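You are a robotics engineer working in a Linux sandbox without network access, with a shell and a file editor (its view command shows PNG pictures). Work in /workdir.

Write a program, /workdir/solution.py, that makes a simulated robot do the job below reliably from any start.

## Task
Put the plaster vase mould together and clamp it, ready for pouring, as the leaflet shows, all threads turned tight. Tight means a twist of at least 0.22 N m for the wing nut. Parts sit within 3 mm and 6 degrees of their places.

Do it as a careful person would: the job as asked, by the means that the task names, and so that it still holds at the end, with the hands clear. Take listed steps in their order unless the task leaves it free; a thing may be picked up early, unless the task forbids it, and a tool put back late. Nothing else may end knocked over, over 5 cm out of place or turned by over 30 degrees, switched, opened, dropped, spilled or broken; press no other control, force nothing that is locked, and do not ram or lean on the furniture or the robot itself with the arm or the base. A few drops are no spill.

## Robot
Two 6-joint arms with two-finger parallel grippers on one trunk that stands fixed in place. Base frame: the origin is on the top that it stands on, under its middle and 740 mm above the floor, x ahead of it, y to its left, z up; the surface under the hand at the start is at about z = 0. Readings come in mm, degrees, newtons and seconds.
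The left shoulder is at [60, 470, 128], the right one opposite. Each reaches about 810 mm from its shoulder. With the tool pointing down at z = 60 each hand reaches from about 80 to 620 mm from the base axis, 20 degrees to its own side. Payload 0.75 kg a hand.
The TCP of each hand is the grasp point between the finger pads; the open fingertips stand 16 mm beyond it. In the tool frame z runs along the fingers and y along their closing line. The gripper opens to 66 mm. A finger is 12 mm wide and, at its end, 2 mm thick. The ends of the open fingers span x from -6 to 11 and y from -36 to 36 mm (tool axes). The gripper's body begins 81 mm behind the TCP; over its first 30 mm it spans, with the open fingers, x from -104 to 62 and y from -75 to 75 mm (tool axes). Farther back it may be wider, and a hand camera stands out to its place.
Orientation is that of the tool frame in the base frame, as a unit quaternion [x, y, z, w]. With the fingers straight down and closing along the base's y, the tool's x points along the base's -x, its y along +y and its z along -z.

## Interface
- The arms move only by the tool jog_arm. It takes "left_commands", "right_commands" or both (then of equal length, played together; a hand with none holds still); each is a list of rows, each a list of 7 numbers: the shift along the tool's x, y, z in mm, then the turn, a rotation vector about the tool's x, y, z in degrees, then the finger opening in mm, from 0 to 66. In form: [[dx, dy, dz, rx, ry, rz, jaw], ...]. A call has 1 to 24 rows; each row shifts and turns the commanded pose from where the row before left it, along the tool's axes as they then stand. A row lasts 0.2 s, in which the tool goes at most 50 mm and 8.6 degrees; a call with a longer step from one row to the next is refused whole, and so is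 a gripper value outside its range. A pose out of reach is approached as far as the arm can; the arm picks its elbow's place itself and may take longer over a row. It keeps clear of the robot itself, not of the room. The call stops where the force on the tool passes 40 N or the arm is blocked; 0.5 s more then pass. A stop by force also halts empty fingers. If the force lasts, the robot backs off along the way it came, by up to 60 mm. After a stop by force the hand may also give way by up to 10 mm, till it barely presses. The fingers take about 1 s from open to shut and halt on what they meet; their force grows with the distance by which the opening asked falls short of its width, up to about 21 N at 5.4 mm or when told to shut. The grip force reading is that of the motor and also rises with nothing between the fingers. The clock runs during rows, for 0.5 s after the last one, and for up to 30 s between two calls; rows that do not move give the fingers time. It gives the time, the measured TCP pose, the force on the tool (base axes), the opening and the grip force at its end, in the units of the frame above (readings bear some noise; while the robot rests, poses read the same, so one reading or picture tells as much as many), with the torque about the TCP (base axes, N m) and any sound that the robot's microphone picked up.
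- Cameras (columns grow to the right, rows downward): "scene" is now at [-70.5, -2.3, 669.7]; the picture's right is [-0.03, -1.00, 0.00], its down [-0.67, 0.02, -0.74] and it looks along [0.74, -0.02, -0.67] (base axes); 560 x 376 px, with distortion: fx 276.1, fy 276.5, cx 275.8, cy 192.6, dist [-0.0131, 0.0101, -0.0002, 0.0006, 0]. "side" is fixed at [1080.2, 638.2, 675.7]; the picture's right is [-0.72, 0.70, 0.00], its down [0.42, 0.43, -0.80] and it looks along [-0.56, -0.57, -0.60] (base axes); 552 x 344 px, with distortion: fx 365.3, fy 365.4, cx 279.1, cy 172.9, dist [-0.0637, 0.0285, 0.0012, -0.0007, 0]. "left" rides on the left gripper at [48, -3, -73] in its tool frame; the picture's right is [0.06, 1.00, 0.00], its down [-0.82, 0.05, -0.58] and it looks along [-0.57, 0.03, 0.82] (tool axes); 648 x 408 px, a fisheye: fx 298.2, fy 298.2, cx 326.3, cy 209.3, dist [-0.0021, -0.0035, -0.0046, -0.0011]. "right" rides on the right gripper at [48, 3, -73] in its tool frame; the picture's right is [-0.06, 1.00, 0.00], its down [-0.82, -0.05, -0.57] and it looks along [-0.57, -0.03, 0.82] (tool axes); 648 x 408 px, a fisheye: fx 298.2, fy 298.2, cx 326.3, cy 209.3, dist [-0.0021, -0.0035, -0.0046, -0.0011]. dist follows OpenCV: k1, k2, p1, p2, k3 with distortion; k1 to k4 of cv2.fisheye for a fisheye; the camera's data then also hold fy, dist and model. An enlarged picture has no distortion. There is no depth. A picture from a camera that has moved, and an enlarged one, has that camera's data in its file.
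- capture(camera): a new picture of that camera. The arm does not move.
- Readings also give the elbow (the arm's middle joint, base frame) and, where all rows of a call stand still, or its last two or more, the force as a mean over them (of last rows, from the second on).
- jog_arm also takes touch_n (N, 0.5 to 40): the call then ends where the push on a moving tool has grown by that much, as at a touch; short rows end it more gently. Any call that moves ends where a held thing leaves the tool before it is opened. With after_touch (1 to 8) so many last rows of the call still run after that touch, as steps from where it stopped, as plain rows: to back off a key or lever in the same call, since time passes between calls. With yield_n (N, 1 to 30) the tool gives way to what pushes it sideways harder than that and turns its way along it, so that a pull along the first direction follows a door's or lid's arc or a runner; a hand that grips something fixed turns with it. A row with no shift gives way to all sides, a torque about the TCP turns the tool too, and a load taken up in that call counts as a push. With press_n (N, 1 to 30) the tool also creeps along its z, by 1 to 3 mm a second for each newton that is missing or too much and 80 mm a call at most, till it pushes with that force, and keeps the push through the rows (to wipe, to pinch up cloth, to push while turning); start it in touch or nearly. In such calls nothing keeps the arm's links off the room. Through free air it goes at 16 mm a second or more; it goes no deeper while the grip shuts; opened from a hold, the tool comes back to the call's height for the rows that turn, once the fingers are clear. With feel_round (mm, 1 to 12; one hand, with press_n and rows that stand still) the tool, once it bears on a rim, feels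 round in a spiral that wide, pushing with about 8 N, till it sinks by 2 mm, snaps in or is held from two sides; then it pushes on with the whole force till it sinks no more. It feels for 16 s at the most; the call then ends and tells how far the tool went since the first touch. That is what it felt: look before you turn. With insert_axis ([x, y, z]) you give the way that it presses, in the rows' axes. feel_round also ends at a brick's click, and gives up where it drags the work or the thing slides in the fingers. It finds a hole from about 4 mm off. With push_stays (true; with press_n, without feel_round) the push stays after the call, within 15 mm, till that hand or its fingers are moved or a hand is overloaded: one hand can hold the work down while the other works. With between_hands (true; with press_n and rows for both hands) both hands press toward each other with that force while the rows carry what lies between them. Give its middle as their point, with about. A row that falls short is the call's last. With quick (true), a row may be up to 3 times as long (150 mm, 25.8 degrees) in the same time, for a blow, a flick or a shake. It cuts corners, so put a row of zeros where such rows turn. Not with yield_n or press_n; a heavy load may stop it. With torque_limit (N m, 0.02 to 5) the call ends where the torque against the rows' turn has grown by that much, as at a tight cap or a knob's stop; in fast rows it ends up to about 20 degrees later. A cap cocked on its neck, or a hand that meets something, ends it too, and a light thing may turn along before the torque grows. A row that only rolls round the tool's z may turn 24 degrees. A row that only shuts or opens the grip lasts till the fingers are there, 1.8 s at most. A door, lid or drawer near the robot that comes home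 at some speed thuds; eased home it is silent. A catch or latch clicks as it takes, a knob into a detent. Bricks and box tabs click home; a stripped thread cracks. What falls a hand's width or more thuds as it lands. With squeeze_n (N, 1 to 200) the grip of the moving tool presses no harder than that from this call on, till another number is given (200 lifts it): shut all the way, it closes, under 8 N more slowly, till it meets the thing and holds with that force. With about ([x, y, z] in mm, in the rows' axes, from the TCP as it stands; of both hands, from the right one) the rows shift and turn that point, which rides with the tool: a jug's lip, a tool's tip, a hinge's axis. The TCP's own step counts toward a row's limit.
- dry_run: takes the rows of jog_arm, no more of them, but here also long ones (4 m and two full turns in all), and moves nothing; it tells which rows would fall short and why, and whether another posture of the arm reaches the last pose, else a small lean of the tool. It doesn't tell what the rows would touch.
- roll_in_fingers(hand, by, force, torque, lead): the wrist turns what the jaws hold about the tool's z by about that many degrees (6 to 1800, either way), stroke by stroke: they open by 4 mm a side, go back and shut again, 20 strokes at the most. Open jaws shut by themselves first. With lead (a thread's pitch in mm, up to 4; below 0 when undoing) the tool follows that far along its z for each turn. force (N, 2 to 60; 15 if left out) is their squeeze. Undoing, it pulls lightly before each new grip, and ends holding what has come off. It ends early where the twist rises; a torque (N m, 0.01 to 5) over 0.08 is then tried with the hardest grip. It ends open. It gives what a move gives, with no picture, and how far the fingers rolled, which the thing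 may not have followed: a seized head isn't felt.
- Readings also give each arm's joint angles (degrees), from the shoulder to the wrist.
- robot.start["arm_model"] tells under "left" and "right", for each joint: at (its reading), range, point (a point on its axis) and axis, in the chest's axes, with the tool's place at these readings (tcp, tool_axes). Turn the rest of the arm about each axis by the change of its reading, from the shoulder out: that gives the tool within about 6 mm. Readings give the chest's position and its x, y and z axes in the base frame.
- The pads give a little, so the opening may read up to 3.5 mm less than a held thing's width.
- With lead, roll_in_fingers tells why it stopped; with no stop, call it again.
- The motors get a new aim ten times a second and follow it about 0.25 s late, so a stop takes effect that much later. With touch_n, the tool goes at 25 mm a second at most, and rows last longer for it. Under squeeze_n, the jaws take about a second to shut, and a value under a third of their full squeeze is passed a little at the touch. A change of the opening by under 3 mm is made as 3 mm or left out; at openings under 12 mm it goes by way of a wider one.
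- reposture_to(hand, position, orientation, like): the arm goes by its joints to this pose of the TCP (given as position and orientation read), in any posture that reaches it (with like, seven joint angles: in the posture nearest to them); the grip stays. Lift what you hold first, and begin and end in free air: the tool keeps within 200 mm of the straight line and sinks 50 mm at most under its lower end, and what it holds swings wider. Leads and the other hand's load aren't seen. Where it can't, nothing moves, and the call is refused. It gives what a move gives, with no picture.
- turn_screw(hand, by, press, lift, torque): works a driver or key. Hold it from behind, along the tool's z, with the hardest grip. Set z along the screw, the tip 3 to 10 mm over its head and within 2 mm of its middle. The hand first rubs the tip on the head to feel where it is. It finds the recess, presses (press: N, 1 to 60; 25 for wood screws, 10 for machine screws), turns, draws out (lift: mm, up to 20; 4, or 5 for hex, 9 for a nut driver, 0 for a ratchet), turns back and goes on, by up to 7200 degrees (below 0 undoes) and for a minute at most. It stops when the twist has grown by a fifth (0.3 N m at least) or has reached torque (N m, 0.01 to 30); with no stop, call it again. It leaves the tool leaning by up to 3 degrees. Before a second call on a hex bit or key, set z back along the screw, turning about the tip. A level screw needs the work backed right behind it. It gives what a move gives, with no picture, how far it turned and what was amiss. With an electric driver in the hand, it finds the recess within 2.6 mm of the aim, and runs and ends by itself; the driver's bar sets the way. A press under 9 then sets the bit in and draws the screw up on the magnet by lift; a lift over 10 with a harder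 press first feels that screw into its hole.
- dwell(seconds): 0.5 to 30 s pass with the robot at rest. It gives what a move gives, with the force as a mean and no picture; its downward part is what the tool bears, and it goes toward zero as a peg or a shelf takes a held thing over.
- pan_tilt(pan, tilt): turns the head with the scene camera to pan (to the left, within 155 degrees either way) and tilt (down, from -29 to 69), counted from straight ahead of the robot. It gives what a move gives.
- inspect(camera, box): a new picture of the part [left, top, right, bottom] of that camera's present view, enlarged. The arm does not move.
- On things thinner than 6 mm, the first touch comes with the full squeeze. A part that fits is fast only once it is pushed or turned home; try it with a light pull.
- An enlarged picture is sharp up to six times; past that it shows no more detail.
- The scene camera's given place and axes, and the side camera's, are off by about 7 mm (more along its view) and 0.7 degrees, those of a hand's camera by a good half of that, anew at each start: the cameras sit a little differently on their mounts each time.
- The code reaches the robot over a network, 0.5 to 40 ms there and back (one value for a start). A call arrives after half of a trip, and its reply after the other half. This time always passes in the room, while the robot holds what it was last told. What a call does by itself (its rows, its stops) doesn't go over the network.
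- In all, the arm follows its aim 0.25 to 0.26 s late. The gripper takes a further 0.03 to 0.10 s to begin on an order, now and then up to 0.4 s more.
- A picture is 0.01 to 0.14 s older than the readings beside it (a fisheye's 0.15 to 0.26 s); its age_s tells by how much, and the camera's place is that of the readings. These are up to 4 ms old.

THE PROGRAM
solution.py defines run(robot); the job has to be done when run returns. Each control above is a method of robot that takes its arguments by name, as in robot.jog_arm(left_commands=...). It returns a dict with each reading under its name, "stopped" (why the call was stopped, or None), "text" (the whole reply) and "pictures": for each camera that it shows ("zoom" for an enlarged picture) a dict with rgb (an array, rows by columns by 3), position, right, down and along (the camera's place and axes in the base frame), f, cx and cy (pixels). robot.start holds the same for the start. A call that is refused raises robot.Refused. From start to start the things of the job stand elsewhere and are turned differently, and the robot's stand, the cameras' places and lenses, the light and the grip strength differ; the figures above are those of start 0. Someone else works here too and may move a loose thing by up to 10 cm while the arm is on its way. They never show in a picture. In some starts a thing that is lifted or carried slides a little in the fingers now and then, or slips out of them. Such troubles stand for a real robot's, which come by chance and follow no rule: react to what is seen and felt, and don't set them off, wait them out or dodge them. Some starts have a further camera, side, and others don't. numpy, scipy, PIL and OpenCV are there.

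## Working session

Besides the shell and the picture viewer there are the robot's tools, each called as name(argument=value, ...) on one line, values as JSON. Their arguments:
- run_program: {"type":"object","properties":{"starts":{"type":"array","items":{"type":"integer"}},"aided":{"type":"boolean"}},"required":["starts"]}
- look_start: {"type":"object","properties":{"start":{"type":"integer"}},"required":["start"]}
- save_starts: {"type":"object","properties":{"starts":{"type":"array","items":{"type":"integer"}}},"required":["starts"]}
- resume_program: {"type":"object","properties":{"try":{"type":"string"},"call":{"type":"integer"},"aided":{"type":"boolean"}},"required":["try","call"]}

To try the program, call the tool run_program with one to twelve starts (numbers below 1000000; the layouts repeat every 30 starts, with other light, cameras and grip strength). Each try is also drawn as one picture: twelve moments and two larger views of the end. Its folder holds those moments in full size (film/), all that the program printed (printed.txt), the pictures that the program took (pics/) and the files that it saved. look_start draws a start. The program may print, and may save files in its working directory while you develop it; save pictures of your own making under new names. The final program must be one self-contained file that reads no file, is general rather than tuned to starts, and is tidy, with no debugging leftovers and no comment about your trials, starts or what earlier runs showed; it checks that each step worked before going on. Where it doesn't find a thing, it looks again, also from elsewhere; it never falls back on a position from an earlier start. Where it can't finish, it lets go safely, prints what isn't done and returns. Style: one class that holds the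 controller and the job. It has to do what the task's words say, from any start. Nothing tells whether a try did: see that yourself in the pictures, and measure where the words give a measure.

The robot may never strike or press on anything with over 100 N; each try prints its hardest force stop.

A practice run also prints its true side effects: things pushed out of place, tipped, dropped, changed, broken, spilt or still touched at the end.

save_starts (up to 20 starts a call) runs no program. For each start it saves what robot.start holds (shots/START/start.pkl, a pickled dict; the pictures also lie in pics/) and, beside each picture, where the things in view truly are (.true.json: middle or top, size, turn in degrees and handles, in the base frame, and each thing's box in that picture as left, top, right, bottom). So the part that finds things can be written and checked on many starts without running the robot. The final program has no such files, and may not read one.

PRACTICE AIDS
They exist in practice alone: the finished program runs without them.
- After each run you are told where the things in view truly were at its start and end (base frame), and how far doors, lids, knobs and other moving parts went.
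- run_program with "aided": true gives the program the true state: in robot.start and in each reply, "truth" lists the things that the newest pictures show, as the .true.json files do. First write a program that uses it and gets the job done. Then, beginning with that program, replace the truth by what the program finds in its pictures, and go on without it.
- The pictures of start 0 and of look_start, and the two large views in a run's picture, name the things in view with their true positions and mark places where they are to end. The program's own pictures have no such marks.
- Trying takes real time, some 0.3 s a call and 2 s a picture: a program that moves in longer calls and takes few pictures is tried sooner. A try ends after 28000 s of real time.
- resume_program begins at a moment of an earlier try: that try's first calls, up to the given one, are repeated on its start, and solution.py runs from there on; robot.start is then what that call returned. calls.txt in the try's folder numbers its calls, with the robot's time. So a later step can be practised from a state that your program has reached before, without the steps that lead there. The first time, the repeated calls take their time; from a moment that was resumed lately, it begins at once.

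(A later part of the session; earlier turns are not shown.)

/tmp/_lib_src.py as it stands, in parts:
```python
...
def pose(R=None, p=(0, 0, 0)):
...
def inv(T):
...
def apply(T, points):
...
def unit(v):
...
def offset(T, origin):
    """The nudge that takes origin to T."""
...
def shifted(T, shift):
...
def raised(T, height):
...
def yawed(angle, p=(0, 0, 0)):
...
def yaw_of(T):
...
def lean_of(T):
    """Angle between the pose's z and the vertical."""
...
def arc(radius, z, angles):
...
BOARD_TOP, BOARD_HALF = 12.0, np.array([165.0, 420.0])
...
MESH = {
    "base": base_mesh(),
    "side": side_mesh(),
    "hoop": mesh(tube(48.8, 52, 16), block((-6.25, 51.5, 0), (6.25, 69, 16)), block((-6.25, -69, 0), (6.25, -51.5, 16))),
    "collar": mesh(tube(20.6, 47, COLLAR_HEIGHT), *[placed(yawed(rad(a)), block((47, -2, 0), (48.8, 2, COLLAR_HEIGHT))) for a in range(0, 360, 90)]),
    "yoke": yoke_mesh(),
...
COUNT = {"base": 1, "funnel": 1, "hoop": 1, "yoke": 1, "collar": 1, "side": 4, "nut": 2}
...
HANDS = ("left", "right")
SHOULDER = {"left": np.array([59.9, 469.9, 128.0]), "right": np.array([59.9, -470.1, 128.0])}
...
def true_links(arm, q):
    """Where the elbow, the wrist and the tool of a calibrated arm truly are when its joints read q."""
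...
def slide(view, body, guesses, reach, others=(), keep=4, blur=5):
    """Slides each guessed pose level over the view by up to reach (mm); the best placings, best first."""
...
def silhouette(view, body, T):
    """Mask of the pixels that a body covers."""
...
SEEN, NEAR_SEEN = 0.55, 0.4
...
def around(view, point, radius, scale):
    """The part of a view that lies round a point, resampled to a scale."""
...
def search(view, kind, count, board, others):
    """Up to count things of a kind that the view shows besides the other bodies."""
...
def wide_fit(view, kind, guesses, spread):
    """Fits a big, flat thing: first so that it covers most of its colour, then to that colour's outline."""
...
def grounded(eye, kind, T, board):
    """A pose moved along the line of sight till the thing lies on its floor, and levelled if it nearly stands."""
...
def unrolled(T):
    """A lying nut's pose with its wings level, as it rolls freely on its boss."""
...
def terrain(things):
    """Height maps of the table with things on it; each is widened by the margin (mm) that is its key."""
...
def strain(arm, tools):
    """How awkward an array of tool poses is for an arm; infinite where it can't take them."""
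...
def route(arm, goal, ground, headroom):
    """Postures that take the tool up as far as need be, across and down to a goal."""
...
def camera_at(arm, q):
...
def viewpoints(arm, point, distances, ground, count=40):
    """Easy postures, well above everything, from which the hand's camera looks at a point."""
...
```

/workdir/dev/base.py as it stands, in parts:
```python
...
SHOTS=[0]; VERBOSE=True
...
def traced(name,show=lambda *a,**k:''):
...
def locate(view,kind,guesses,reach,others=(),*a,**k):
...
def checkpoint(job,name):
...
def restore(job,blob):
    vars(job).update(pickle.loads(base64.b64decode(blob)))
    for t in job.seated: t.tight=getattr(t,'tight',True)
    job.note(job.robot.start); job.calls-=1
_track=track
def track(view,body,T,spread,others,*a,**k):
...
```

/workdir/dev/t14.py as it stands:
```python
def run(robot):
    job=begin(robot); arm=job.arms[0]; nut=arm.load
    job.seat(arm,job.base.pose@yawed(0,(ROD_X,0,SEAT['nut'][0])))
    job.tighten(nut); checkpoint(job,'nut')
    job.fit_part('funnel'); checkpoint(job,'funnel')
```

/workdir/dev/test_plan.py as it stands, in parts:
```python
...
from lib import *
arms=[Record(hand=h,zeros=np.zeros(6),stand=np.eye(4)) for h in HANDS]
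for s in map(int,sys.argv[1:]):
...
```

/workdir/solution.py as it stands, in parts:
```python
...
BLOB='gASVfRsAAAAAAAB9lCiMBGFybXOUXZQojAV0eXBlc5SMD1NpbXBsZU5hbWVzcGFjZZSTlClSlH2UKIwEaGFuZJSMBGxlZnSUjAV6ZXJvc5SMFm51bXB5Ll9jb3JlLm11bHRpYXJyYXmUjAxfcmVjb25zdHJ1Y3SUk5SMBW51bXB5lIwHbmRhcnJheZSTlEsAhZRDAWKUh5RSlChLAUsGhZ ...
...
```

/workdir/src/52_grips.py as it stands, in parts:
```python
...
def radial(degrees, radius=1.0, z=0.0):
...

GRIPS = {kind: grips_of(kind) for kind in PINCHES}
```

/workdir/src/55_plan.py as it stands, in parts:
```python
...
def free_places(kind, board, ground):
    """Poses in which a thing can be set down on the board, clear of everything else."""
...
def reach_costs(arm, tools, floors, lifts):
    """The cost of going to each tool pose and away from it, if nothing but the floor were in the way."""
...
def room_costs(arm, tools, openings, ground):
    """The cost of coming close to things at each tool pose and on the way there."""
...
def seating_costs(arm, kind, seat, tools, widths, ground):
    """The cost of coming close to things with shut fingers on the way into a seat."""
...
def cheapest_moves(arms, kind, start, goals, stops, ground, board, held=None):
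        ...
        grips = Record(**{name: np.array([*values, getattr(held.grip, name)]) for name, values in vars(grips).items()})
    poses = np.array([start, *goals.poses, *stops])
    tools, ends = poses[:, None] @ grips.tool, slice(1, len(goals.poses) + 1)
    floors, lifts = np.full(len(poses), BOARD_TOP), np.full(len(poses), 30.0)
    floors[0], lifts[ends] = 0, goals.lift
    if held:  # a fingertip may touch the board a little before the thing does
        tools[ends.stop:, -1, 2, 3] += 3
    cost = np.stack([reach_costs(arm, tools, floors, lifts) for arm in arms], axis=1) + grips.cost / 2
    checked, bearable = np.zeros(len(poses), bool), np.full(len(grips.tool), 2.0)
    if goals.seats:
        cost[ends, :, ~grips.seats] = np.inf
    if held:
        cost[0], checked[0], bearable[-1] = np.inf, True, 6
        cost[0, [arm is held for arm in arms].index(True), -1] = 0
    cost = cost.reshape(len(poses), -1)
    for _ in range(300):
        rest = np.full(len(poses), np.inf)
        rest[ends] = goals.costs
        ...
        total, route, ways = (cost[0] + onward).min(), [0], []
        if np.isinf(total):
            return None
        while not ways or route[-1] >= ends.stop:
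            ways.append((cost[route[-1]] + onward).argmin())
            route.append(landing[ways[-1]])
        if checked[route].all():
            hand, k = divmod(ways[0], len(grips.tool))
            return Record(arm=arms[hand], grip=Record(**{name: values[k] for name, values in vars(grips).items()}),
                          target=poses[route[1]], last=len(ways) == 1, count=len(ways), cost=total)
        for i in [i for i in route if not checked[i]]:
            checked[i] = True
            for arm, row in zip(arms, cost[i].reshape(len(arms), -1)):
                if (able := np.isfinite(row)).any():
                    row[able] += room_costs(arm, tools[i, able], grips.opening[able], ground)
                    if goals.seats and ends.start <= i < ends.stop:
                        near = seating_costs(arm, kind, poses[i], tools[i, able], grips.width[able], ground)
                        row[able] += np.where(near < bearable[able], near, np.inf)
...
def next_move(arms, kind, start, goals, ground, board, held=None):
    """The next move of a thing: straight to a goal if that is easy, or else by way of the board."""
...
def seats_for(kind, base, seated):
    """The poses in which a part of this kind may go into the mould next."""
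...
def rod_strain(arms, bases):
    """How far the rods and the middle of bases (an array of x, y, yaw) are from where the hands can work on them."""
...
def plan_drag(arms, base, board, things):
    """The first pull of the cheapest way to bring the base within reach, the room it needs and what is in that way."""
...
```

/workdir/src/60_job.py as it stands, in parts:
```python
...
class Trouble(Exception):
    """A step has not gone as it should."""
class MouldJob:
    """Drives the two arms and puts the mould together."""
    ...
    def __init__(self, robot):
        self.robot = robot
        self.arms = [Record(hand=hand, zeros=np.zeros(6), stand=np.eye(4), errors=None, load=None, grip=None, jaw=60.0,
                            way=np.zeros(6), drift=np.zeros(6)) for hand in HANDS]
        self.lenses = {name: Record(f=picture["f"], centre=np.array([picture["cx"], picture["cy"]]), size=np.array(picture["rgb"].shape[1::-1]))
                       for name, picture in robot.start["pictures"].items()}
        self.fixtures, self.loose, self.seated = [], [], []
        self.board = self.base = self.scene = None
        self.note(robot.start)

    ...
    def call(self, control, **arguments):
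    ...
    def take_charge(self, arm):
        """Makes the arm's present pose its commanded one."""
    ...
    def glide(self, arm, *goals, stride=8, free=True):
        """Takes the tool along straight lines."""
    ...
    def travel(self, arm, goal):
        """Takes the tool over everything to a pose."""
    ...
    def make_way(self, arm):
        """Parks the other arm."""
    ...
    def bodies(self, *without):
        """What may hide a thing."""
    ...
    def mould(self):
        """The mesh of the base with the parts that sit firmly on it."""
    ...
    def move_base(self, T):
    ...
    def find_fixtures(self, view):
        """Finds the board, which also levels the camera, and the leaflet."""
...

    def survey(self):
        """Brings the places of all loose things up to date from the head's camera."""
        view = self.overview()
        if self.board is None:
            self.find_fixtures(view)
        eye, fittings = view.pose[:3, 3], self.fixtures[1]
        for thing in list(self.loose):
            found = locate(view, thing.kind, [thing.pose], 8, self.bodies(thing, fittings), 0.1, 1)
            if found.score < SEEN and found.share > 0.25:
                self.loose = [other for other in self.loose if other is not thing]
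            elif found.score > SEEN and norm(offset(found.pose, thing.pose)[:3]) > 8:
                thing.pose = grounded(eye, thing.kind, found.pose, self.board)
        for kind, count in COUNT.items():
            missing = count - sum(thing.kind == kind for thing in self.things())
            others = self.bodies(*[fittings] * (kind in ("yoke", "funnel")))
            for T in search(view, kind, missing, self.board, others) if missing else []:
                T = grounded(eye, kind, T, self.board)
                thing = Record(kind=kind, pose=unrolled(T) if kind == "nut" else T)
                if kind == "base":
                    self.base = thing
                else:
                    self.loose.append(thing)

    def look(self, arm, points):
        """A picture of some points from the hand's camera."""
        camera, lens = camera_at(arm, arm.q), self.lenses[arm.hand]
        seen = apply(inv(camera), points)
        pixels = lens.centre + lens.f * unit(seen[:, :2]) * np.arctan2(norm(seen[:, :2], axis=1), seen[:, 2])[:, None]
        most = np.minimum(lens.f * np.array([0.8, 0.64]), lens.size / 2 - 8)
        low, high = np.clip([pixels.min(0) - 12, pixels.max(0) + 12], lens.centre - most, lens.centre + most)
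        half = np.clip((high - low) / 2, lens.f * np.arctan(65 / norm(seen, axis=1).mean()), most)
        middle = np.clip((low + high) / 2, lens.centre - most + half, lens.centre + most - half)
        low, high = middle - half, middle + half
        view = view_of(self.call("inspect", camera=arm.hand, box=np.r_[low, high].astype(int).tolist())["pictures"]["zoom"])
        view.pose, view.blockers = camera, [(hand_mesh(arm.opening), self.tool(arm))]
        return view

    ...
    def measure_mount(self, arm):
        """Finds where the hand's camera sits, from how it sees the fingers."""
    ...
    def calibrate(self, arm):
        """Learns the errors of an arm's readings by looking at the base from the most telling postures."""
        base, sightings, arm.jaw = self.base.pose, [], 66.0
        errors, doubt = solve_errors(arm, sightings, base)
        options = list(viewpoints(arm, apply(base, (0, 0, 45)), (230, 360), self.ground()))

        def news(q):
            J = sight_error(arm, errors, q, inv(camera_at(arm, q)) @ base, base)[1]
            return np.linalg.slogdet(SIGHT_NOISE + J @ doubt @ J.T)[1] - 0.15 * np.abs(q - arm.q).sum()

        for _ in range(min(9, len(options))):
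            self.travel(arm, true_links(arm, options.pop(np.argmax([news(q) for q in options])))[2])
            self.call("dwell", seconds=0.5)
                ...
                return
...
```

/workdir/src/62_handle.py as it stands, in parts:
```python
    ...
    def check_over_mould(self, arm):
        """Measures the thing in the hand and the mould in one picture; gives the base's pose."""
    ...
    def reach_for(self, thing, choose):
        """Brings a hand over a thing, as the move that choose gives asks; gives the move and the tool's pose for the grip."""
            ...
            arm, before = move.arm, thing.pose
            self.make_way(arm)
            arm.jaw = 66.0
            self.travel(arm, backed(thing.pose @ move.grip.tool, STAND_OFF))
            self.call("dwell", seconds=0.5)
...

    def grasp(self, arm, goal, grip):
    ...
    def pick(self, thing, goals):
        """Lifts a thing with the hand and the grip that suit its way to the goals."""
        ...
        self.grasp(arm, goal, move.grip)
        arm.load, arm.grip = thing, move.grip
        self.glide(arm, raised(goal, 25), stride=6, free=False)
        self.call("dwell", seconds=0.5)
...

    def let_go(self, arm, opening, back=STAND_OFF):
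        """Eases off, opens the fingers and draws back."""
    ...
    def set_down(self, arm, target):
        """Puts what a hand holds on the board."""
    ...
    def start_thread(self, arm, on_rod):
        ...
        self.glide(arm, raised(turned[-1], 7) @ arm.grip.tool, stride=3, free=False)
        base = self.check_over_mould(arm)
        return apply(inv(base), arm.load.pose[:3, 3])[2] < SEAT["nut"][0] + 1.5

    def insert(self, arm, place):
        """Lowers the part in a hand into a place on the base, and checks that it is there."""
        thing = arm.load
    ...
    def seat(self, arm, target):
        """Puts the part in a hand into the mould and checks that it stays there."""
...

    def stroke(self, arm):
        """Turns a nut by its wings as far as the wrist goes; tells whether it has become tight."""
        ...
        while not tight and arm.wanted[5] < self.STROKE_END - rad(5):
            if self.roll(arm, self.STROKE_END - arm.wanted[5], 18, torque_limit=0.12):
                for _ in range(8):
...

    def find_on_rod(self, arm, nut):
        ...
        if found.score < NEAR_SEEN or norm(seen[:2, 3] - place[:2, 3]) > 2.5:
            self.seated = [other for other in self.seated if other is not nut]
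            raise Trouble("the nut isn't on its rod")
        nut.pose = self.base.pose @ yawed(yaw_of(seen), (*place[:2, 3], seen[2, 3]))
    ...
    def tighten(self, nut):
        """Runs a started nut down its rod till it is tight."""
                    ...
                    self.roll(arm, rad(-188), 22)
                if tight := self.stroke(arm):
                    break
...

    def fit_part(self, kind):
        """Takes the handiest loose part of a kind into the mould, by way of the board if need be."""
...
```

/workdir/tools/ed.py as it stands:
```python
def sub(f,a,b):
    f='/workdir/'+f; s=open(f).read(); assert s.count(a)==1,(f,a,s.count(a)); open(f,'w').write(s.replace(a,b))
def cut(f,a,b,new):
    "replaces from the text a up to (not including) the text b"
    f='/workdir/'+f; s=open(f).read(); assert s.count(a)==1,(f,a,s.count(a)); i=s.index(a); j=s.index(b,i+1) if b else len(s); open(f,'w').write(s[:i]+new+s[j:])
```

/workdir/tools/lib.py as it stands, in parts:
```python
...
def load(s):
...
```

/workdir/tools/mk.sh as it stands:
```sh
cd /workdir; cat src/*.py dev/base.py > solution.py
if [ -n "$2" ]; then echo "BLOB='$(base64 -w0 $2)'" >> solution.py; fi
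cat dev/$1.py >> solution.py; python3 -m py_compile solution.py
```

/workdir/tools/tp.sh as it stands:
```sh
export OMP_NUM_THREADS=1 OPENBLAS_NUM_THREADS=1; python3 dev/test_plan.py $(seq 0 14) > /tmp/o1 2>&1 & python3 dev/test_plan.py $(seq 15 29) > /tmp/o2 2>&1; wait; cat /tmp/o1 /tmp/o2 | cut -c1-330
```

```bash
cd /workdir && python3 - <<'EOF'
import sys; sys.path.insert(0,'tools')
from ed import *
# ---- planning: grips that have failed cost more
sub('src/55_plan.py','''    checked, bearable = np.zeros(len(poses), bool), np.full(len(grips.tool), 2.0)
''','''    cost[:, :, :len(GRIPS[kind].tool)] += [arm.mishaps[kind] for arm in arms]
    checked, bearable = np.zeros(len(poses), bool), np.full(len(grips.tool), 2.0)
''')
sub('src/55_plan.py','''            return Record(arm=arms[hand], grip=Record(**{name: values[k] for name, values in vars(grips).items()}),
                          target=poses[route[1]], last=len(ways) == 1, count=len(ways), cost=total)''','''            return Record(arm=arms[hand], grip=one_of(grips, k), target=poses[route[1]], last=len(ways) == 1, count=len(ways), cost=total)''')
sub('src/52_grips.py','''GRIPS = {kind''','''def one_of(grips, k):
    return Record(**{name: values[k] for name, values in vars(grips).items()})


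def alike(grips, grip):
    """Which of the grips are much the same as one."""
    change = inv(grip.tool) @ grips.tool
    return (norm(change[:, :3, 3], axis=1) < 12) & (np.trace(change[:, :3, :3], axis1=1, axis2=2) > 1 + 2 * np.cos(rad(20)))


GRIPS = {kind''')
open('src/55_plan.py','a').write('''

def grip_for_pull(arms, base, rod, shift, ground):
    """The hand and the grip on one of the base's rods that suit a pull best."""
    grips, options = GRIPS["base"], []
    tools = base @ grips.tool
    for arm in arms:
        cost = (sum(reach_costs(arm, (pose(None, shift * part) @ tools)[None], np.zeros(1), np.zeros(1))[0] for part in (0, 0.5, 1)) / 2
                + np.where(grips.tool[:, 0, 3] * rod > 0, 3 - 3 * (tools[:, :3, 1] @ unit(shift)) ** 2, np.inf) + grips.cost + arm.mishaps["base"])
        if (able := np.isfinite(cost)).any():
            cost[able] += room_costs(arm, tools[able], grips.opening[able], ground)
            options.append(Record(arm=arm, grip=one_of(grips, cost.argmin()), cost=cost.min()))
    return min([option for option in options if np.isfinite(option.cost)], key=lambda option: option.cost, default=None)
''')
sub('src/60_job.py','''way=np.zeros(6), drift=np.zeros(6)) for hand in HANDS]''','''way=np.zeros(6), drift=np.zeros(6), mount=None, mishaps={kind: 0 * GRIPS[kind].cost for kind in GRIPS})
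                     for hand in HANDS]''')
sub('src/60_job.py','''        self.board = self.base = self.scene = None
''','''        self.board = self.base = self.scene = self.attempt = None
''')
cut('src/60_job.py','    def survey(self):','    def look(self, arm, points):','''    def follow_board(self, view):
        """Keeps up with the board, which creeps when the base is drawn over it."""
        found = wide_fit(view, "board", [self.board], (10, 10, 0.5, 0.002, 0.002, 0.02)).pose
        change = yawed(yaw_of(found), (*found[:2, 3], 0)) @ inv(self.board)
        self.board = change @ self.board
        for thing in [*self.fixtures[:2], *self.loose]:
            thing.pose = change @ thing.pose

    def missing(self, kind):
        return COUNT[kind] - sum(thing.kind == kind for thing in self.things())

    def forget(self, thing):
        self.loose, self.seated = ([other for other in things if other is not thing] for things in (self.loose, self.seated))

    def find_missing(self, view):
        """Adds the things that a view shows and that aren't known yet."""
        for kind in filter(self.missing, COUNT):
            others = self.bodies(*[self.fixtures[1]] * (kind in ("yoke", "funnel")))
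            for T in search(view, kind, self.missing(kind), self.board, others):
                T = grounded(view.pose[:3, 3], kind, T, self.board)
                thing = Record(kind=kind, pose=unrolled(T) if kind == "nut" else T)
                if kind == "base":
                    self.base = thing
                else:
                    self.loose.append(thing)

    def follow_mould(self, view):
        """Keeps up with the mould, should it have been moved."""
        others = self.bodies(self.base, *self.seated)
        found = track(view, self.mould(), self.base.pose, (3, 3, 0.5, 0.003, 0.003, 0.03), others, 600)
        if found.score < SEEN:
            guesses = [self.base.pose @ yawed(rad(a), (0, y, 0)) for a in range(-48, 49, 8) for y in (-60, 0, 60)]
            small = around(view, self.base.pose[:3, 3], 260, 0.8)
            found = max([found] + [track(view, self.mould(), T, (8, 8, 0.5, 0.003, 0.003, 0.1), others, 600)
                                   for T in slide(small, self.mould(), guesses, 100, others, 6)], key=lambda found: found.score)
        if found.score > NEAR_SEEN and norm(offset(found.pose, self.base.pose) * (1, 1, 0, 0, 0, 100)) > 2.5:
            self.move_base(yawed(yaw_of(found.pose), (*found.pose[:2, 3], self.base.pose[2, 3])))
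        elif found.score < NEAR_SEEN and not self.seated:
            self.base = None

    def survey(self, dragged=False):
        """Brings the places of all things up to date from the head's camera."""
        view = self.overview()
        if self.board is None:
            self.find_fixtures(view)
        elif dragged:
            self.follow_board(view)
        if self.base:
            self.follow_mould(view)
        for thing in list(self.loose):
            found = locate(view, thing.kind, [thing.pose], 8, self.bodies(thing, self.fixtures[1]), 0.1, 1)
            if found.score < SEEN and found.share > 0.25:
                self.forget(thing)
            elif found.score > SEEN and norm(offset(found.pose, thing.pose)[:3]) > 8:
                thing.pose = grounded(view.pose[:3, 3], thing.kind, found.pose, self.board)
        self.find_missing(view)

    def look_around(self):
        """Looks with the hands' cameras for what the head's camera doesn't show."""
        spots = [apply(self.board, (x, y, BOARD_TOP)) for x in (110, -90) for y in (-330, -110, 110, 330)]
        for spot in sorted(spots, key=lambda spot: norm(spot - self.base.pose[:3, 3] - (100, 0, 0))):
            arm = min(self.arms, key=lambda arm: norm(SHOULDER[arm.hand] - spot))
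            postures = viewpoints(arm, spot, (280, 360), self.ground())
            if len(postures) and any(map(self.missing, COUNT)):
                self.make_way(arm)
                arm.jaw = 66.0
                self.travel(arm, true_links(arm, min(postures, key=lambda q: camera_at(arm, q)[2, 2]))[2])
                self.call("dwell", seconds=0.5)
                view = self.look(arm, spot + arc(170, 0, rad(np.arange(0, 360, 45))))
                view.grey = np.median(view.rgb[silhouette(view, MESH["board"], self.board) > silhouette(view, *view.blockers[0])], axis=0)
                self.find_missing(view)

''')
sub('src/62_handle.py','''            self.make_way(arm)
            arm.jaw = 66.0
''','''            self.make_way(arm)
            arm.jaw, self.attempt = 66.0, (arm, thing.kind, alike(GRIPS[thing.kind], move.grip))
''')
sub('src/62_handle.py','''        arm.load, arm.grip = thing, move.grip
''','''        arm.load, arm.grip, arm.origin = thing, move.grip, goal
''')
sub('src/62_handle.py','''            self.seated = [other for other in self.seated if other is not nut]
''','''            self.forget(nut)
''')
sub('src/62_handle.py','''        self.loose = [other for other in self.loose if other is not thing]
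''','''        self.forget(thing)
''')
sub('src/62_handle.py','''    def stroke(self, arm):''','''    def stroke(self, arm, step):''')
sub('src/62_handle.py','''arm.wanted[5], 18, torque_limit''','''arm.wanted[5], step, torque_limit''')
sub('src/62_handle.py','''tight := self.stroke(arm):''','''tight := self.stroke(arm, 18 if left - 0.63 * k > 3 else 9):''')
sub('src/62_handle.py','''            base = self.check_over_mould(arm)
            point = apply(''','''            base = self.check_over_mould(arm)
            tool, ground = (self.base.pose @ place @ arm.grip.tool)[None], self.ground(thing)
            if not strain(arm, tool)[0] + seating_costs(arm, thing.kind, self.base.pose @ place, tool, arm.grip.width, ground)[0] < 12:
                raise Trouble(f"the {thing.kind} has turned in the fingers")
            point = apply(''')
s=open('src/62_handle.py').read()
s=s[:s.index('    def fit_part(self, kind):')]
open('src/62_handle.py','w').write(s.rstrip()+'\n')
open('src/64_steps.py','w').write('''
    # ------------------------------------------------------------ the steps

    def carry(self, thing, goals):
        """Takes a thing to one of the goals, by way of the board if it needs another grip or the other hand."""
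        for _ in range(6):
            arm = self.pick(thing, goals)
            move = next_move(self.arms, thing.kind, thing.pose, goals, self.ground(thing), self.board, arm)
            if move is None:
                raise Trouble(f"the {thing.kind} lies badly in the hand")
            if move.last and goals.seats:
                return self.seat(arm, move.target)
            self.set_down(arm, move.target)
            if move.last:
                return None
        raise Trouble(f"the {thing.kind} doesn't come right")

    def fit_part(self, kind):
        """Takes the handiest loose part of a kind into the mould."""
        goals = seats_for(kind, self.base.pose, self.seated)
        moves = [(next_move(self.arms, kind, thing.pose, goals, self.ground(thing), self.board), thing)
                 for thing in self.loose if thing.kind == kind]
        if not any(move for move, _ in moves):
            raise Trouble(f"no {kind} is within reach")
        self.carry(min((pair for pair in moves if pair[0]), key=lambda pair: pair[0].cost)[1], goals)

    def draw_base(self):
        """Makes one pull that brings the base nearer to the hands, or clears its way."""
        things = [thing for thing in self.things(self.base) if thing.kind != "board"]
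        plan = plan_drag(self.arms, self.base.pose, self.board, things)
        if plan is None:
            raise Trouble("the base can't be brought within reach")
        for thing in [thing for thing, hit in zip(things, plan.hits) if hit and thing.kind in COUNT]:
            trail = [Record(kind="base", pose=yawed(yaw, (x, y, BOARD_TOP))) for x, y, yaw in plan.trail]
            places = free_places(thing.kind, self.board, terrain(self.things(thing) + trail))
            return self.carry(thing, Record(poses=places, costs=np.zeros(len(places)), lift=30, seats=False))
        rod, way, length = plan.pulls[0]
        shift, askew = radial(np.degrees(way), length + 6), lean_of(self.base.pose) > 0
        move, goal = self.reach_for(self.base, lambda: grip_for_pull(self.arms, self.base.pose, rod, shift, self.ground()))
        self.grasp(move.arm, goal, move.grip)
        self.base = None
        self.glide(move.arm, shifted(goal, shift), stride=7, free=False)
        self.let_go(move.arm, 50)
        self.glide(move.arm, raised(self.tool(move.arm), 30), stride=15)
        self.survey(dragged=True)
        for arm in self.arms if askew else []:
            arm.errors = None

    def advance(self):
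        """Does the next thing that is to be done; tells whether the mould is ready."""
        self.survey()
        if self.base is None:
            raise Trouble("the base isn't in sight")
        for arm in self.arms:
            if arm.errors is None:
                self.make_way(arm)
                self.calibrate(arm)
        if len(self.seated) == len(self.ORDER):
            return True
        kind = self.ORDER[len(self.seated)]
        if self.missing(kind) or (not self.seated and any(map(self.missing, COUNT))):
            self.look_around()
        if not self.seated and rod_strain(self.arms, np.array([[*self.base.pose[:2, 3], yaw_of(self.base.pose)]]))[0] > 8:
            self.draw_base()
            return False
        if all(part.tight for part in self.seated):
            self.fit_part(kind)
        if not self.seated[-1].tight:
            self.tighten(self.seated[-1])
        return False

    def free_hands(self):
        """Puts back what the hands hold where they took it, and draws them clear."""
        for arm in self.arms:
            thing = arm.load
            if thing and arm.opening > 1:
                self.travel(arm, raised(arm.origin, 25))
                self.glide(arm, arm.origin, stride=4, free=False)
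                self.let_go(arm, arm.grip.opening)
            elif self.tool(arm)[2, 3] < 200:
                self.let_go(arm, min(max(arm.jaw, arm.opening + 10), 66))
            arm.load = None
            if thing:
                self.forget(thing)

    def work(self):
        for arm in self.arms:
            self.take_charge(arm)
        troubles = 0
        for _ in range(80):
            try:
                self.free_hands()
                if troubles == self.PATIENCE or self.advance():
                    break
            except (Trouble, self.robot.Refused) as trouble:
                print(f"Trouble: {trouble}.")
                troubles += 1
                if self.attempt:
                    arm, kind, grips = self.attempt
                    arm.mishaps[kind] += 2 * grips
            self.attempt = None
        left = self.ORDER[sum(part.tight for part in self.seated):]
        print("Not done: " + ", ".join(left) + "." if left else "The mould is together and clamped.")
''')
open('src/70_run.py','w').write('''

def run(robot):
    MouldJob(robot).work()
''')
sub('src/60_job.py','''    ORDER = ''','''    PATIENCE = 6
    ORDER = ''')
sub('src/60_job.py','''        base, sightings, arm.jaw = self.base.pose, [], 66.0
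''','''        if arm.mount is None:
            self.measure_mount(arm)
        base, sightings, arm.jaw = self.base.pose, [], 66.0
''')
sub('dev/base.py',"    for t in job.seated: t.tight=getattr(t,'tight',True)\n","    for t in job.seated: t.tight=getattr(t,'tight',True)\n    for a in job.arms: a.mishaps=getattr(a,'mishaps',{k:0*GRIPS[k].cost for k in GRIPS})\n")
sub('dev/test_plan.py','stand=np.eye(4))','stand=np.eye(4),mishaps={k:0*GRIPS[k].cost for k in GRIPS})')
EOF
cat > dev/full.py <<'EOF'
for _n in ('draw_base','fit_part','tighten','look_around','calibrate','set_down'): traced(_n)
_adv=MouldJob.advance
def advance(self):
    if self.base: 
        self.steps=getattr(self,'steps',0)+1; checkpoint(self,self.steps)
    return _adv(self)
MouldJob.advance=advance
_fm=MouldJob.find_missing
def find_missing(self,view):
    n={id(t) for t in self.things()}; _fm(self,view)
    new=[f'{t.kind[:2]}({t.pose[0,3]:.0f},{t.pose[1,3]:.0f},{np.degrees(yaw_of(t.pose)):.0f}/{np.degrees(lean_of(t.pose)):.0f})' for t in self.things() if id(t) not in n]
    if new: print('   new',*new)
    if any(map(self.missing,COUNT)): print('   MISSING',[k for k in COUNT if self.missing(k)])
MouldJob.find_missing=find_missing
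_ov=MouldJob.overview
def overview(self):
    v=_ov(self); SHOTS[0]+=1; v.n=SHOTS[0]; v.items=[]; v.quiet=True
    self.last_view=None
    pickle.dump(dict(rgb=np.clip(v.rgb,0,255).astype(np.uint8),pose=v.pose,f=v.f,centre=v.centre,grey=v.grey,things=[(t.kind,t.pose) for t in self.things()]),open(f'v{v.n:03d}.pkl','wb'))
    return v
MouldJob.overview=overview
_logged=logged
def logged(view,body,T0,r,others):
    if getattr(view,'quiet',False) and r.score>.62 and any(m is body for m in MESH.values()): return
    _logged(view,body,T0,r,others)
_gp=grip_for_pull
def grip_for_pull(arms,base,rod,shift,ground):
    m=_gp(arms,base,rod,shift,ground); print('   pull',rod,shift,m and (m.arm.hand,round(m.cost,1),round(np.degrees(np.pi-lean_of(base@m.grip.tool))))); return m
import builtins,sys,traceback
LOG=open('log.txt','w'); SHORT=[]
def print(*a,**k):
    s=' '.join(map(str,a)); LOG.write(s+'\n'); LOG.flush()
    if s.startswith(('Trouble','Not done','The mould')) or 'SOUND' in s: builtins.print(s[:110],flush=True)
def run(robot):
    job=MouldJob(robot)
    if 'BLOB' in globals():
        restore(job,BLOB); job.take_charge=lambda arm:None
        del job.take_charge; MouldJob.take_charge=lambda self,arm:None
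    job.work()
EOF
sh tools/mk.sh full && python3 - <<'EOF'
import sys; sys.path.insert(0,'/workdir/tools')
from lib import *
arms=[Record(hand=h,zeros=np.zeros(6),stand=np.eye(4),mishaps={k:0*GRIPS[k].cost for k in GRIPS}) for h in HANDS]
for s in range(30):
    cam,board,th=pickle.load(open(f'found/found{s}.pkl','rb'))
    things=[Record(kind=k,pose=grounded(cam[:3,3],k,T,board) if k in COUNT else T) for k,T in [('board',board)]+th]
    base=[t for t in things if t.kind=='base'][0]
    at=np.array([[*base.pose[:2,3],yaw_of(base.pose)]]); out=f'{s} base {at[0,:2].round()} {np.degrees(at[0,2]):.0f} lean {np.degrees(lean_of(base.pose)):.1f}'
    if rod_strain(arms,at)[0]>8:
        oth=[t for t in things if t.kind not in('board','base')]
        d=plan_drag(arms,base.pose,board,oth); rod,way,l=d.pulls[0]; sh=radial(np.degrees(way),l)
        m=grip_for_pull(arms,base.pose,rod,sh,terrain(things)); T=base.pose@m.grip.tool
        out+=f' {[(int(r),round(np.degrees(w)),l) for r,w,l in d.pulls]} {m.arm.hand} c{m.cost:.1f} lean {np.degrees(np.pi-lean_of(T)):.0f} along {abs(T[:3,1]@unit(sh)):.2f} {[t.kind for t,h in zip(oth,d.hits) if h]}'
    print(out)
EOF
```

```text
0 base [408. -23.] 11 lean 0.0 [(-1, 255, 20), (1, 105, 120)] right c0.8 lean 0 along 1.00 []
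1 base [427. -89.] 18 lean 0.0 [(1, 255, 80)] right c1.9 lean 15 along 0.95 []
2 base [420. -75.] 90 lean 0.0 [(1, 135, 60)] right c1.8 lean 15 along 1.00 []
3 base [435. -24.] 91 lean 0.0 [(1, 180, 60)] left c1.1 lean 15 along 1.00 []
4 base [427. -18.] 28 lean 0.0 [(-1, 270, 80), (1, 120, 100)] right c0.8 lean 0 along 1.00 []
5 base [421. -20.] -6 lean 0.0 [(1, 270, 140)] right c2.1 lean 30 along 0.99 []
6 base [ 554. -183.] 87 lean 0.0 [(1, 165, 160)] right c2.1 lean 30 along 1.00 []
7 base [415.  12.] 75 lean 0.0
8 base [419. -30.] 158 lean 0.0 [(-1, 255, 100)] right c1.8 lean 15 along 0.92 []
9 base [436. -44.] 90 lean 0.0 [(1, 120, 40), (-1, 180, 20)] left c1.8 lean 15 along 0.97 []
10 base [422.   2.] 163 lean 0.0 [(-1, 240, 120), (1, 75, 60)] right c3.1 lean 30 along 0.88 ['side']
11 base [600.  32.] 90 lean 1.7 [(1, 180, 160), (-1, 210, 160)] left c3.0 lean 29 along 0.86 []
12 base [424. -43.] 25 lean 0.0 [(1, 120, 140)] right c3.2 lean 45 along 0.98 ['nut']
13 base [440. -32.] 90 lean 0.0 [(1, 165, 60)] left c1.2 lean 15 along 1.00 []
14 base [429. -53.] 90 lean 0.0 [(1, 120, 40), (-1, 165, 20)] left c2.0 lean 15 along 0.87 []
15 base [424.  25.] 90 lean 0.0 [(-1, 195, 60)] right c1.1 lean 15 along 1.00 []
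16 base [415.  -7.] 155 lean 0.0 [(-1, 255, 160)] right c2.2 lean 30 along 1.00 []
17 base [407. -94.] 95 lean 0.0 [(1, 225, 40)] left c1.7 lean 15 along 0.98 []
18 base [418. -50.] 90 lean 0.0 [(1, 180, 60)] left c1.1 lean 15 along 1.00 []
19 base [404. -43.] 13 lean 0.0 [(-1, 285, 100), (1, 105, 140)] right c0.8 lean 0 along 1.00 []
20 base [406. -48.] 88 lean 0.0 [(1, 135, 40)] left c1.5 lean 15 along 0.98 []
21 base [383. -98.] 89 lean 0.0 [(1, 240, 20)] left c1.4 lean 15 along 1.00 []
22 base [432.  24.] 90 lean 0.0 [(1, 210, 20), (-1, 255, 20)] left c0.9 lean 0 along 1.00 []
23 base [428.  43.] 26 lean 0.0 [(1, 120, 100)] left c1.9 lean 15 along 0.95 []
24 base [ 395. -212.] 97 lean 0.0
25 base [425. -81.] 90 lean 0.0 [(-1, 240, 80)] right c0.8 lean 0 along 1.00 []
26 base [ 389. -141.] 80 lean 0.0
27 base [401. -41.] 113 lean 0.0
28 base [436. -19.] 91 lean 0.0 [(1, 180, 60)] left c1.1 lean 15 along 1.00 []
29 base [ 416. -110.] 152 lean 0.0
```

```bash
cd /workdir && python3 - <<'EOF'
import sys; sys.path.insert(0,'tools')
from ed import *
s=open('src/64_steps.py').read()
s=s[:s.index('    def work(self):')]+'''    def work(self):
        """Goes on step by step; after a trouble it frees the hands, looks anew and tries another way."""
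        for arm in self.arms:
            self.take_charge(arm)
        troubles, troubled = 0, False
        for _ in range(80):
            try:
                if troubled:
                    self.free_hands()
                troubled, self.attempt = False, None
                if troubles >= self.PATIENCE or self.advance():
                    break
            except (Trouble, self.robot.Refused) as trouble:
                print(f"Trouble: {trouble}.")
                troubles, troubled = troubles + 1, True
                if self.attempt:
                    arm, kind, grips = self.attempt
                    arm.mishaps[kind] += 2 * grips
        left = self.ORDER[sum(part.tight for part in self.seated):]
        print("Not done: " + ", ".join(left) + "." if left else "The mould is together and clamped.")
'''
open('src/64_steps.py','w').write(s)
EOF
sh tools/mk.sh full
```

```text
(no output)
```

run_program(starts=[2,6,13,24,1,22])

```text
start 2: the program ran to its end; ended at 1204 s after 800 calls; force stops 0; side effects: none; picture: runs/041_start2/film.png
truly, at the start (base frame, mm): mould base middle [425.0, -80.0, 81.0], turned 90.0 degrees; plaster mould side middle [401.0, -373.0, 50.0], turned 16.0 degrees; plaster mould side middle [561.0, -196.0, 50.0], turned -117.0 degrees; plaster mould side middle [579.0, -374.0, 50.0], turned 59.0 degrees; plaster mould side middle [586.0, -447.0, 50.0], turned 80.0 degrees; mould hoop middle [530.0, 120.0, 20.0], turned 90.0 degrees; plaster mould collar middle [563.0, 308.0, 21.0], turned -79.0 degrees; wooden yoke middle [330.0, 190.0, 29.0], turned 90.0 degrees; slip funnel middle [411.0, 202.0, 39.0], turned -36.0 degrees; wing nut middle [405.0, 100.0, 23.0], turned 90.0 degrees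; wing nut middle [300.0, -36.0, 21.0], turned 20.0 degrees; vase mould leaflet middle [169.0, -67.0, 133.0], turned 90.0 degrees; mould ware board middle [455.0, -80.0, 16.0], turned 90.0 degrees
truly, at the end (base frame, mm): mould base middle [399.0, -153.0, 81.0], turned 67.0 degrees; plaster mould side middle [430.0, -166.0, 78.0], turned -23.0 degrees; plaster mould side middle [369.0, -140.0, 78.0], turned 158.0 degrees; plaster mould side middle [387.0, -183.0, 78.0], turned -113.0 degrees; plaster mould side middle [412.0, -122.0, 78.0], turned 67.0 degrees; mould hoop middle [400.0, -152.0, 80.0], turned 67.0 degrees; plaster mould collar middle [400.0, -152.0, 119.0], turned 67.0 degrees; wooden yoke middle [400.0, -152.0, 133.0], turned 67.0 degrees; slip funnel middle [406.0, 195.0, 39.0], turned -36.0 degrees; wing nut middle [369.0, -225.0, 149.0], turned 162.0 degrees; wing nut middle [291.0, -45.0, 20.0], turned 20.0 degrees
Trouble: the side isn't where it was.
Trouble: the left arm was stopped: stopped in row 6 (left hand): the held thing left the tool; the commanded p
Trouble: the fingers have not closed on the thing.
Trouble: no nut is within reach.
Trouble: no nut is within reach.
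Trouble: no nut is within reach.
Not done: nut, funnel.

start 6: the program ran to its end; ended at 1480 s after 946 calls; force stops 0; side effects: none; picture: runs/041_start6/film.png
truly, at the start (base frame, mm): mould base middle [541.0, -186.0, 81.0], turned 86.0 degrees; plaster mould side middle [576.0, 5.0, 50.0], turned 125.0 degrees; plaster mould side middle [487.0, -360.0, 50.0], turned 179.0 degrees; plaster mould side middle [401.0, 47.0, 50.0], turned -137.0 degrees; plaster mould side middle [360.0, -257.0, 50.0], turned 34.0 degrees; mould hoop middle [521.0, 137.0, 20.0], turned -160.0 degrees; plaster mould collar middle [587.0, 337.0, 21.0], turned -157.0 degrees; wooden yoke middle [329.0, 237.0, 29.0], turned 91.0 degrees; slip funnel middle [413.0, 314.0, 41.0], turned 91.0 degrees; wing nut middle [445.0, 397.0, 10.0], turned -43.0 degrees; wing nut middle [307.0, 91.0, 21.0], turned -173.0 degrees; vase mould leaflet middle [166.0, -20.0, 133.0], turned 90.0 degrees; mould ware board middle [459.0, -30.0, 16.0], turned 91.0 degrees
truly, at the end (base frame, mm): mould base middle [461.0, -147.0, 81.0], turned 127.0 degrees; plaster mould side middle [435.0, -167.0, 78.0], turned -143.0 degrees; plaster mould side middle [488.0, -126.0, 78.0], turned 37.0 degrees; plaster mould side middle [441.0, -120.0, 78.0], turned 127.0 degrees; plaster mould side middle [482.0, -173.0, 78.0], turned -53.0 degrees; mould hoop middle [462.0, -146.0, 80.0], turned -52.0 degrees; plaster mould collar middle [461.0, -147.0, 119.0], turned 128.0 degrees; wooden yoke middle [461.0, -147.0, 133.0], turned 127.0 degrees; slip funnel middle [408.0, 315.0, 41.0], turned 91.0 degrees; wing nut middle [508.0, -209.0, 149.0], turned 161.0 degrees; wing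 nut middle [304.0, 93.0, 20.0], turned -173.0 degrees
Trouble: the right arm was stopped: stopped in row 6 (right hand): the held thing left the tool; the commanded
Trouble: the hoop doesn't go into its seat.
Trouble: the collar doesn't go into its seat.
Trouble: the nut lies badly in the hand.
Trouble: the fingers have not closed on the thing.
Trouble: no nut is within reach.
Not done: nut, funnel.

start 13: the program ran to its end; ended at 1355 s after 887 calls; force stops 0; side effects: none; picture: runs/041_start13/film.png
truly, at the start (base frame, mm): mould base middle [425.0, -30.0, 81.0], turned 90.0 degrees; plaster mould side middle [391.0, -206.0, 50.0], turned 172.0 degrees; plaster mould side middle [463.0, -351.0, 50.0], turned 151.0 degrees; plaster mould side middle [308.0, -184.0, 50.0], turned 171.0 degrees; plaster mould side middle [362.0, -314.0, 50.0], turned -93.0 degrees; mould hoop middle [605.0, -28.0, 20.0], turned 44.0 degrees; plaster mould collar middle [553.0, 361.0, 21.0], turned 140.0 degrees; wooden yoke middle [330.0, 240.0, 29.0], turned 90.0 degrees; slip funnel middle [422.0, 235.0, 39.0], turned -2.0 degrees; wing nut middle [386.0, 406.0, 7.0], turned -149.0 degrees; wing nut middle [284.0, 281.0, 12.0], turned 87.0 degrees; vase mould leaflet middle [164.0, -37.0, 133.0], turned 88.0 degrees; mould ware board middle [455.0, -30.0, 16.0], turned 90.0 degrees
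truly, at the end (base frame, mm): mould base middle [397.0, -6.0, 81.0], turned 107.0 degrees; plaster mould side middle [388.0, 25.0, 78.0], turned 107.0 degrees; plaster mould side middle [406.0, -39.0, 78.0], turned -73.0 degrees; plaster mould side middle [429.0, 3.0, 78.0], turned 17.0 degrees; plaster mould side middle [365.0, -16.0, 78.0], turned -163.0 degrees; mould hoop middle [397.0, -7.0, 80.0], turned 106.0 degrees; plaster mould collar middle [397.0, -7.0, 119.0], turned 107.0 degrees; wooden yoke middle [397.0, -7.0, 133.0], turned -74.0 degrees; slip funnel middle [421.0, 235.0, 39.0], turned -2.0 degrees; wing nut middle [592.0, 66.0, 20.0], turned -39.0 degrees; wing nut middle [375.0, 68.0, 149.0], turned 79.0 degrees
Trouble: the fingers have not closed on the thing.
Trouble: the fingers have not closed on the thing.
Trouble: no nut is within reach.
Trouble: no nut is within reach.
Trouble: no nut is within reach.
Trouble: no nut is within reach.
Not done: nut, funnel.

start 24: the program ran to its end; ended at 1392 s after 885 calls; force stops 0; side effects: none; picture: runs/041_start24/film.png
truly, at the start (base frame, mm): mould base middle [398.0, -213.0, 81.0], turned 97.0 degrees; plaster mould side middle [541.0, -169.0, 50.0], turned -105.0 degrees; plaster mould side middle [611.0, -359.0, 50.0], turned -40.0 degrees; plaster mould side middle [441.0, -372.0, 50.0], turned 98.0 degrees; plaster mould side middle [614.0, -78.0, 50.0], turned 43.0 degrees; mould hoop middle [575.0, 226.0, 20.0], turned -169.0 degrees; plaster mould collar middle [530.0, 369.0, 21.0], turned -9.0 degrees; wooden yoke middle [327.0, 238.0, 29.0], turned 91.0 degrees; slip funnel middle [411.0, 314.0, 41.0], turned 91.0 degrees; wing nut middle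 [420.0, 217.0, 21.0], turned 159.0 degrees; wing nut middle [592.0, 40.0, 21.0], turned -149.0 degrees; vase mould leaflet middle [164.0, -36.0, 133.0], turned 89.0 degrees; mould ware board middle [457.0, -30.0, 16.0], turned 91.0 degrees
truly, at the end (base frame, mm): mould base middle [392.0, -210.0, 81.0], turned 97.0 degrees; plaster mould side middle [387.0, -178.0, 78.0], turned 97.0 degrees; plaster mould side middle [425.0, -206.0, 78.0], turned 8.0 degrees; plaster mould side middle [396.0, -243.0, 78.0], turned -82.0 degrees; plaster mould side middle [359.0, -215.0, 78.0], turned -173.0 degrees; mould hoop middle [393.0, -210.0, 80.0], turned -82.0 degrees; plaster mould collar middle [392.0, -210.0, 119.0], turned 98.0 degrees; wooden yoke middle [392.0, -209.0, 133.0], turned 97.0 degrees; slip funnel middle [411.0, 315.0, 41.0], turned 91.0 degrees; wing nut middle [402.0, -287.0, 149.0], turned 154.0 degrees; wing nut middle [373.0, -31.0, 23.0], turned -158.0 degrees; mould ware board middle [457.0, -30.0, 16.0], turned 91.0 degrees; vase mould leaflet middle [164.0, -36.0, 133.0], turned 89.0 degrees; kiln ware board middle [395.0, -30.0, -288.0], turned 90.0 degrees
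Trouble: the hoop isn't where it was.
Trouble: the mould isn't where it was.
Trouble: the fingers have not closed on the thing.
Trouble: the fingers have not closed on the thing.
Trouble: the fingers have not closed on the thing.
Trouble: the mould isn't where it was.
Not done: nut, funnel.

start 1: the program ran to its end; ended at 1469 s after 917 calls; force stops 0; side effects: none; picture: runs/041_start1/film.png
truly, at the start (base frame, mm): mould base middle [421.0, -94.0, 81.0], turned -162.0 degrees; plaster mould side middle [578.0, -424.0, 50.0], turned 126.0 degrees; plaster mould side middle [561.0, -287.0, 50.0], turned 90.0 degrees; plaster mould side middle [340.0, -254.0, 50.0], turned 129.0 degrees; plaster mould side middle [459.0, -430.0, 50.0], turned 176.0 degrees; mould hoop middle [536.0, 215.0, 20.0], turned 96.0 degrees; plaster mould collar middle [580.0, 372.0, 21.0], turned -145.0 degrees; wooden yoke middle [330.0, 240.0, 29.0], turned 90.0 degrees; slip funnel middle [408.0, 271.0, 39.0], turned 8.0 degrees; wing nut middle [311.0, 52.0, 21.0], turned -150.0 degrees; wing nut middle [478.0, 402.0, 9.0], turned -70.0 degrees; vase mould leaflet middle [169.0, -23.0, 133.0], turned 91.0 degrees; mould ware board middle [455.0, -30.0, 16.0], turned 90.0 degrees
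truly, at the end (base frame, mm): mould base middle [420.0, -157.0, 81.0], turned 170.0 degrees; plaster mould side middle [426.0, -125.0, 78.0], turned 80.0 degrees; plaster mould side middle [414.0, -190.0, 78.0], turned -100.0 degrees; plaster mould side middle [388.0, -151.0, 78.0], turned 170.0 degrees; plaster mould side middle [453.0, -164.0, 78.0], turned -10.0 degrees; mould hoop middle [420.0, -157.0, 80.0], turned 169.0 degrees; plaster mould collar middle [420.0, -158.0, 119.0], turned 170.0 degrees; wooden yoke middle [420.0, -157.0, 133.0], turned -10.0 degrees; slip funnel middle [408.0, 269.0, 39.0], turned 8.0 degrees; wing nut middle [344.0, -144.0, 149.0], turned -172.0 degrees; wing nut middle [444.0, 152.0, 20.0], turned 11.0 degrees
Trouble: the hoop doesn't go into its seat.
Trouble: the fingers have not closed on the thing.
Trouble: the nut lies badly in the hand.
Trouble: the fingers have not closed on the thing.
Trouble: the nut lies badly in the hand.
Trouble: no nut is within reach.
Not done: nut, funnel.

start 22: the program ran to its end; ended at 1756 s after 1113 calls; force stops 0; side effects: none; picture: runs/041_start22/film.png
truly, at the start (base frame, mm): mould base middle [425.0, 20.0, 81.0], turned 90.0 degrees; plaster mould side middle [371.0, -334.0, 50.0], turned -180.0 degrees; plaster mould side middle [319.0, -62.0, 50.0], turned 161.0 degrees; plaster mould side middle [508.0, -167.0, 50.0], turned -143.0 degrees; plaster mould side middle [489.0, -344.0, 50.0], turned -24.0 degrees; mould hoop middle [567.0, 237.0, 20.0], turned 89.0 degrees; plaster mould collar middle [566.0, 364.0, 21.0], turned -87.0 degrees; wooden yoke middle [330.0, 290.0, 29.0], turned 90.0 degrees; slip funnel middle [432.0, 418.0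, 39.0], turned -79.0 degrees; wing nut middle [429.0, 172.0, 21.0], turned -161.0 degrees; wing nut middle [367.0, 454.0, 8.0], turned -8.0 degrees; vase mould leaflet middle [164.0, 37.0, 133.0], turned 92.0 degrees; mould ware board middle [455.0, 20.0, 16.0], turned 90.0 degrees
truly, at the end (base frame, mm): mould base middle [418.0, -2.0, 81.0], turned 86.0 degrees; plaster mould side middle [451.0, -5.0, 78.0], turned -4.0 degrees; plaster mould side middle [415.0, -35.0, 78.0], turned -95.0 degrees; plaster mould side middle [385.0, 0.0, 78.0], turned 175.0 degrees; plaster mould side middle [420.0, 31.0, 78.0], turned 86.0 degrees; mould hoop middle [418.0, -1.0, 80.0], turned 86.0 degrees; plaster mould collar middle [418.0, -2.0, 119.0], turned 176.0 degrees; wooden yoke middle [417.0, -2.0, 133.0], turned 86.0 degrees; slip funnel middle [417.0, -2.0, 147.0], turned 38.0 degrees; wing nut middle [424.0, 76.0, 149.0], turned 83.0 degrees; wing nut middle [412.0, -80.0, 149.0], turned 166.0 degrees
Trouble: the hoop doesn't go into its seat.
Trouble: the fingers have not closed on the thing.
Trouble: the right arm was stopped: stopped in row 3 (right hand): the held thing left the tool; the commanded
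The mould is together and clamped.
```

```bash
cd /workdir; cat > tools/lg.sh <<'EOF'
# usage: lg.sh rundir from_pattern
awk -v p="$2" 'f||$0~p{f=1;print}' /workdir/runs/$1/log.txt | grep -v "roll q\|base score\|on rod\|STOPPED.*torque" | sed 's/  */ /g' | cut -c1-${3:-140}
EOF
sh tools/lg.sh 041_start2 "fit_part nut" | head -90
```

```text
[914] fit_part nut
 plan nut None 7.3s
 plan nut right cost 10.2 n2 lean 36/36 w12 at [-21. 0.3 23.2] to [ 487.2 -444.7 12.1] 0.9s
 plan nut right cost 10.2 n2 lean 36/36 w12 at [-21. 0.3 23.2] to [ 487.2 -444.7 12.1] 0.9s
 v87 nut score 0.84 share 0.89 moved [ 1.2 0.1 0.3 -0.1 -0.3 0.5]
 closed 11.2 33.1
 v88 nut score 0.82 share 0.75 moved [-1.2 0.2 -0.2 -0.5 -0.3 0.8]
 plan nut right cost 8.0 n2 lean 35/36 w12 at [-21.4 -0.7 23.2] to [ 487.2 -444.7 12.1] 0.4s
[945] set_down right 
 v89 nut score 0.84 share 0.75 moved [-0. 0.1 0.2 0.1 -0.1 -0.3]
 plan nut right cost 0.8 n1 lean 0/0 w17 at [ 1.5 0. 18.5] to [ 367.6 -221.2 146.2] 0.0s
 v90 nut score 0.79 share 0.94 moved [ 1.4 -1.4 2.4 -0.4 0.2 0.9]
 closed 15.8 33.3
 v91 nut score 0.80 share 0.89 moved [-0.6 0. -0.5 0.3 -0.5 -1.3]
 plan nut right cost 0.8 n1 lean 0/1 w17 at [ 2.2 0.1 18.9] to [ 367.6 -221.2 146.2] 0.0s
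 v92 nut score 0.81 share 0.91 moved [-0.3 0.1 -0.7 0.5 0.4 -5.6]
 settle 3 calls, left [ 0.2 -0.4 0.3]
 v93 nut score 0.82 share 0.91 moved [-0.2 0. 0. 0.1 0.9 -1.5]
 misfit 0.31 [-0.3 0.7 0.5 -0.2 -0.8 -1.2]
 v94 nut score 0.53 share 0.86 moved [ 0.2 0.7 0.3 0.1 -0.2 -1.2]
 v94 nut score 0.75 share 0.86 moved [ 0.6 0.7 0.4 0.2 -1.2 -2.4]
[1028] tighten nut
 v95 nut score 0.76 share 0.87 moved [ -1.2 -0.5 -0.3 -0.4 0. -41.1]
 v96 nut score 0.86 share 0.90 moved [ -1.9 0.1 -2.3 -0.9 0.7 -22.7]
 v97 nut score 0.86 share 0.90 moved [ -0.6 -0.4 -2.9 -1.2 0.3 -69.6]
 settle 7 calls, left [0.2 1.1 5. ]
 v98 nut score 0.85 share 0.92 moved [ -0.9 -0. -0.5 -1. -0.1 -68.4]
CHECKPOINT 13 call 775
 v99 mould score 0.76 share 0.48 moved [-2.2 0.2 -0.1 -0. -0. -1.8]
[1187] fit_part nut
 plan nut None 8.0s
Trouble: no nut is within reach.
CHECKPOINT 14 call 784
 v100 mould score 0.77 share 0.47 moved [-0.1 0.1 -0. -0. -0. -0.1]
[1187] fit_part nut
 plan nut None 7.8s
Trouble: no nut is within reach.
CHECKPOINT 15 call 792
 v101 mould score 0.76 share 0.47 moved [-0.1 0.1 -0. -0. -0. -0.1]
[1187] fit_part nut
 plan nut None 8.2s
Trouble: no nut is within reach.
Not done: nut, funnel.
```

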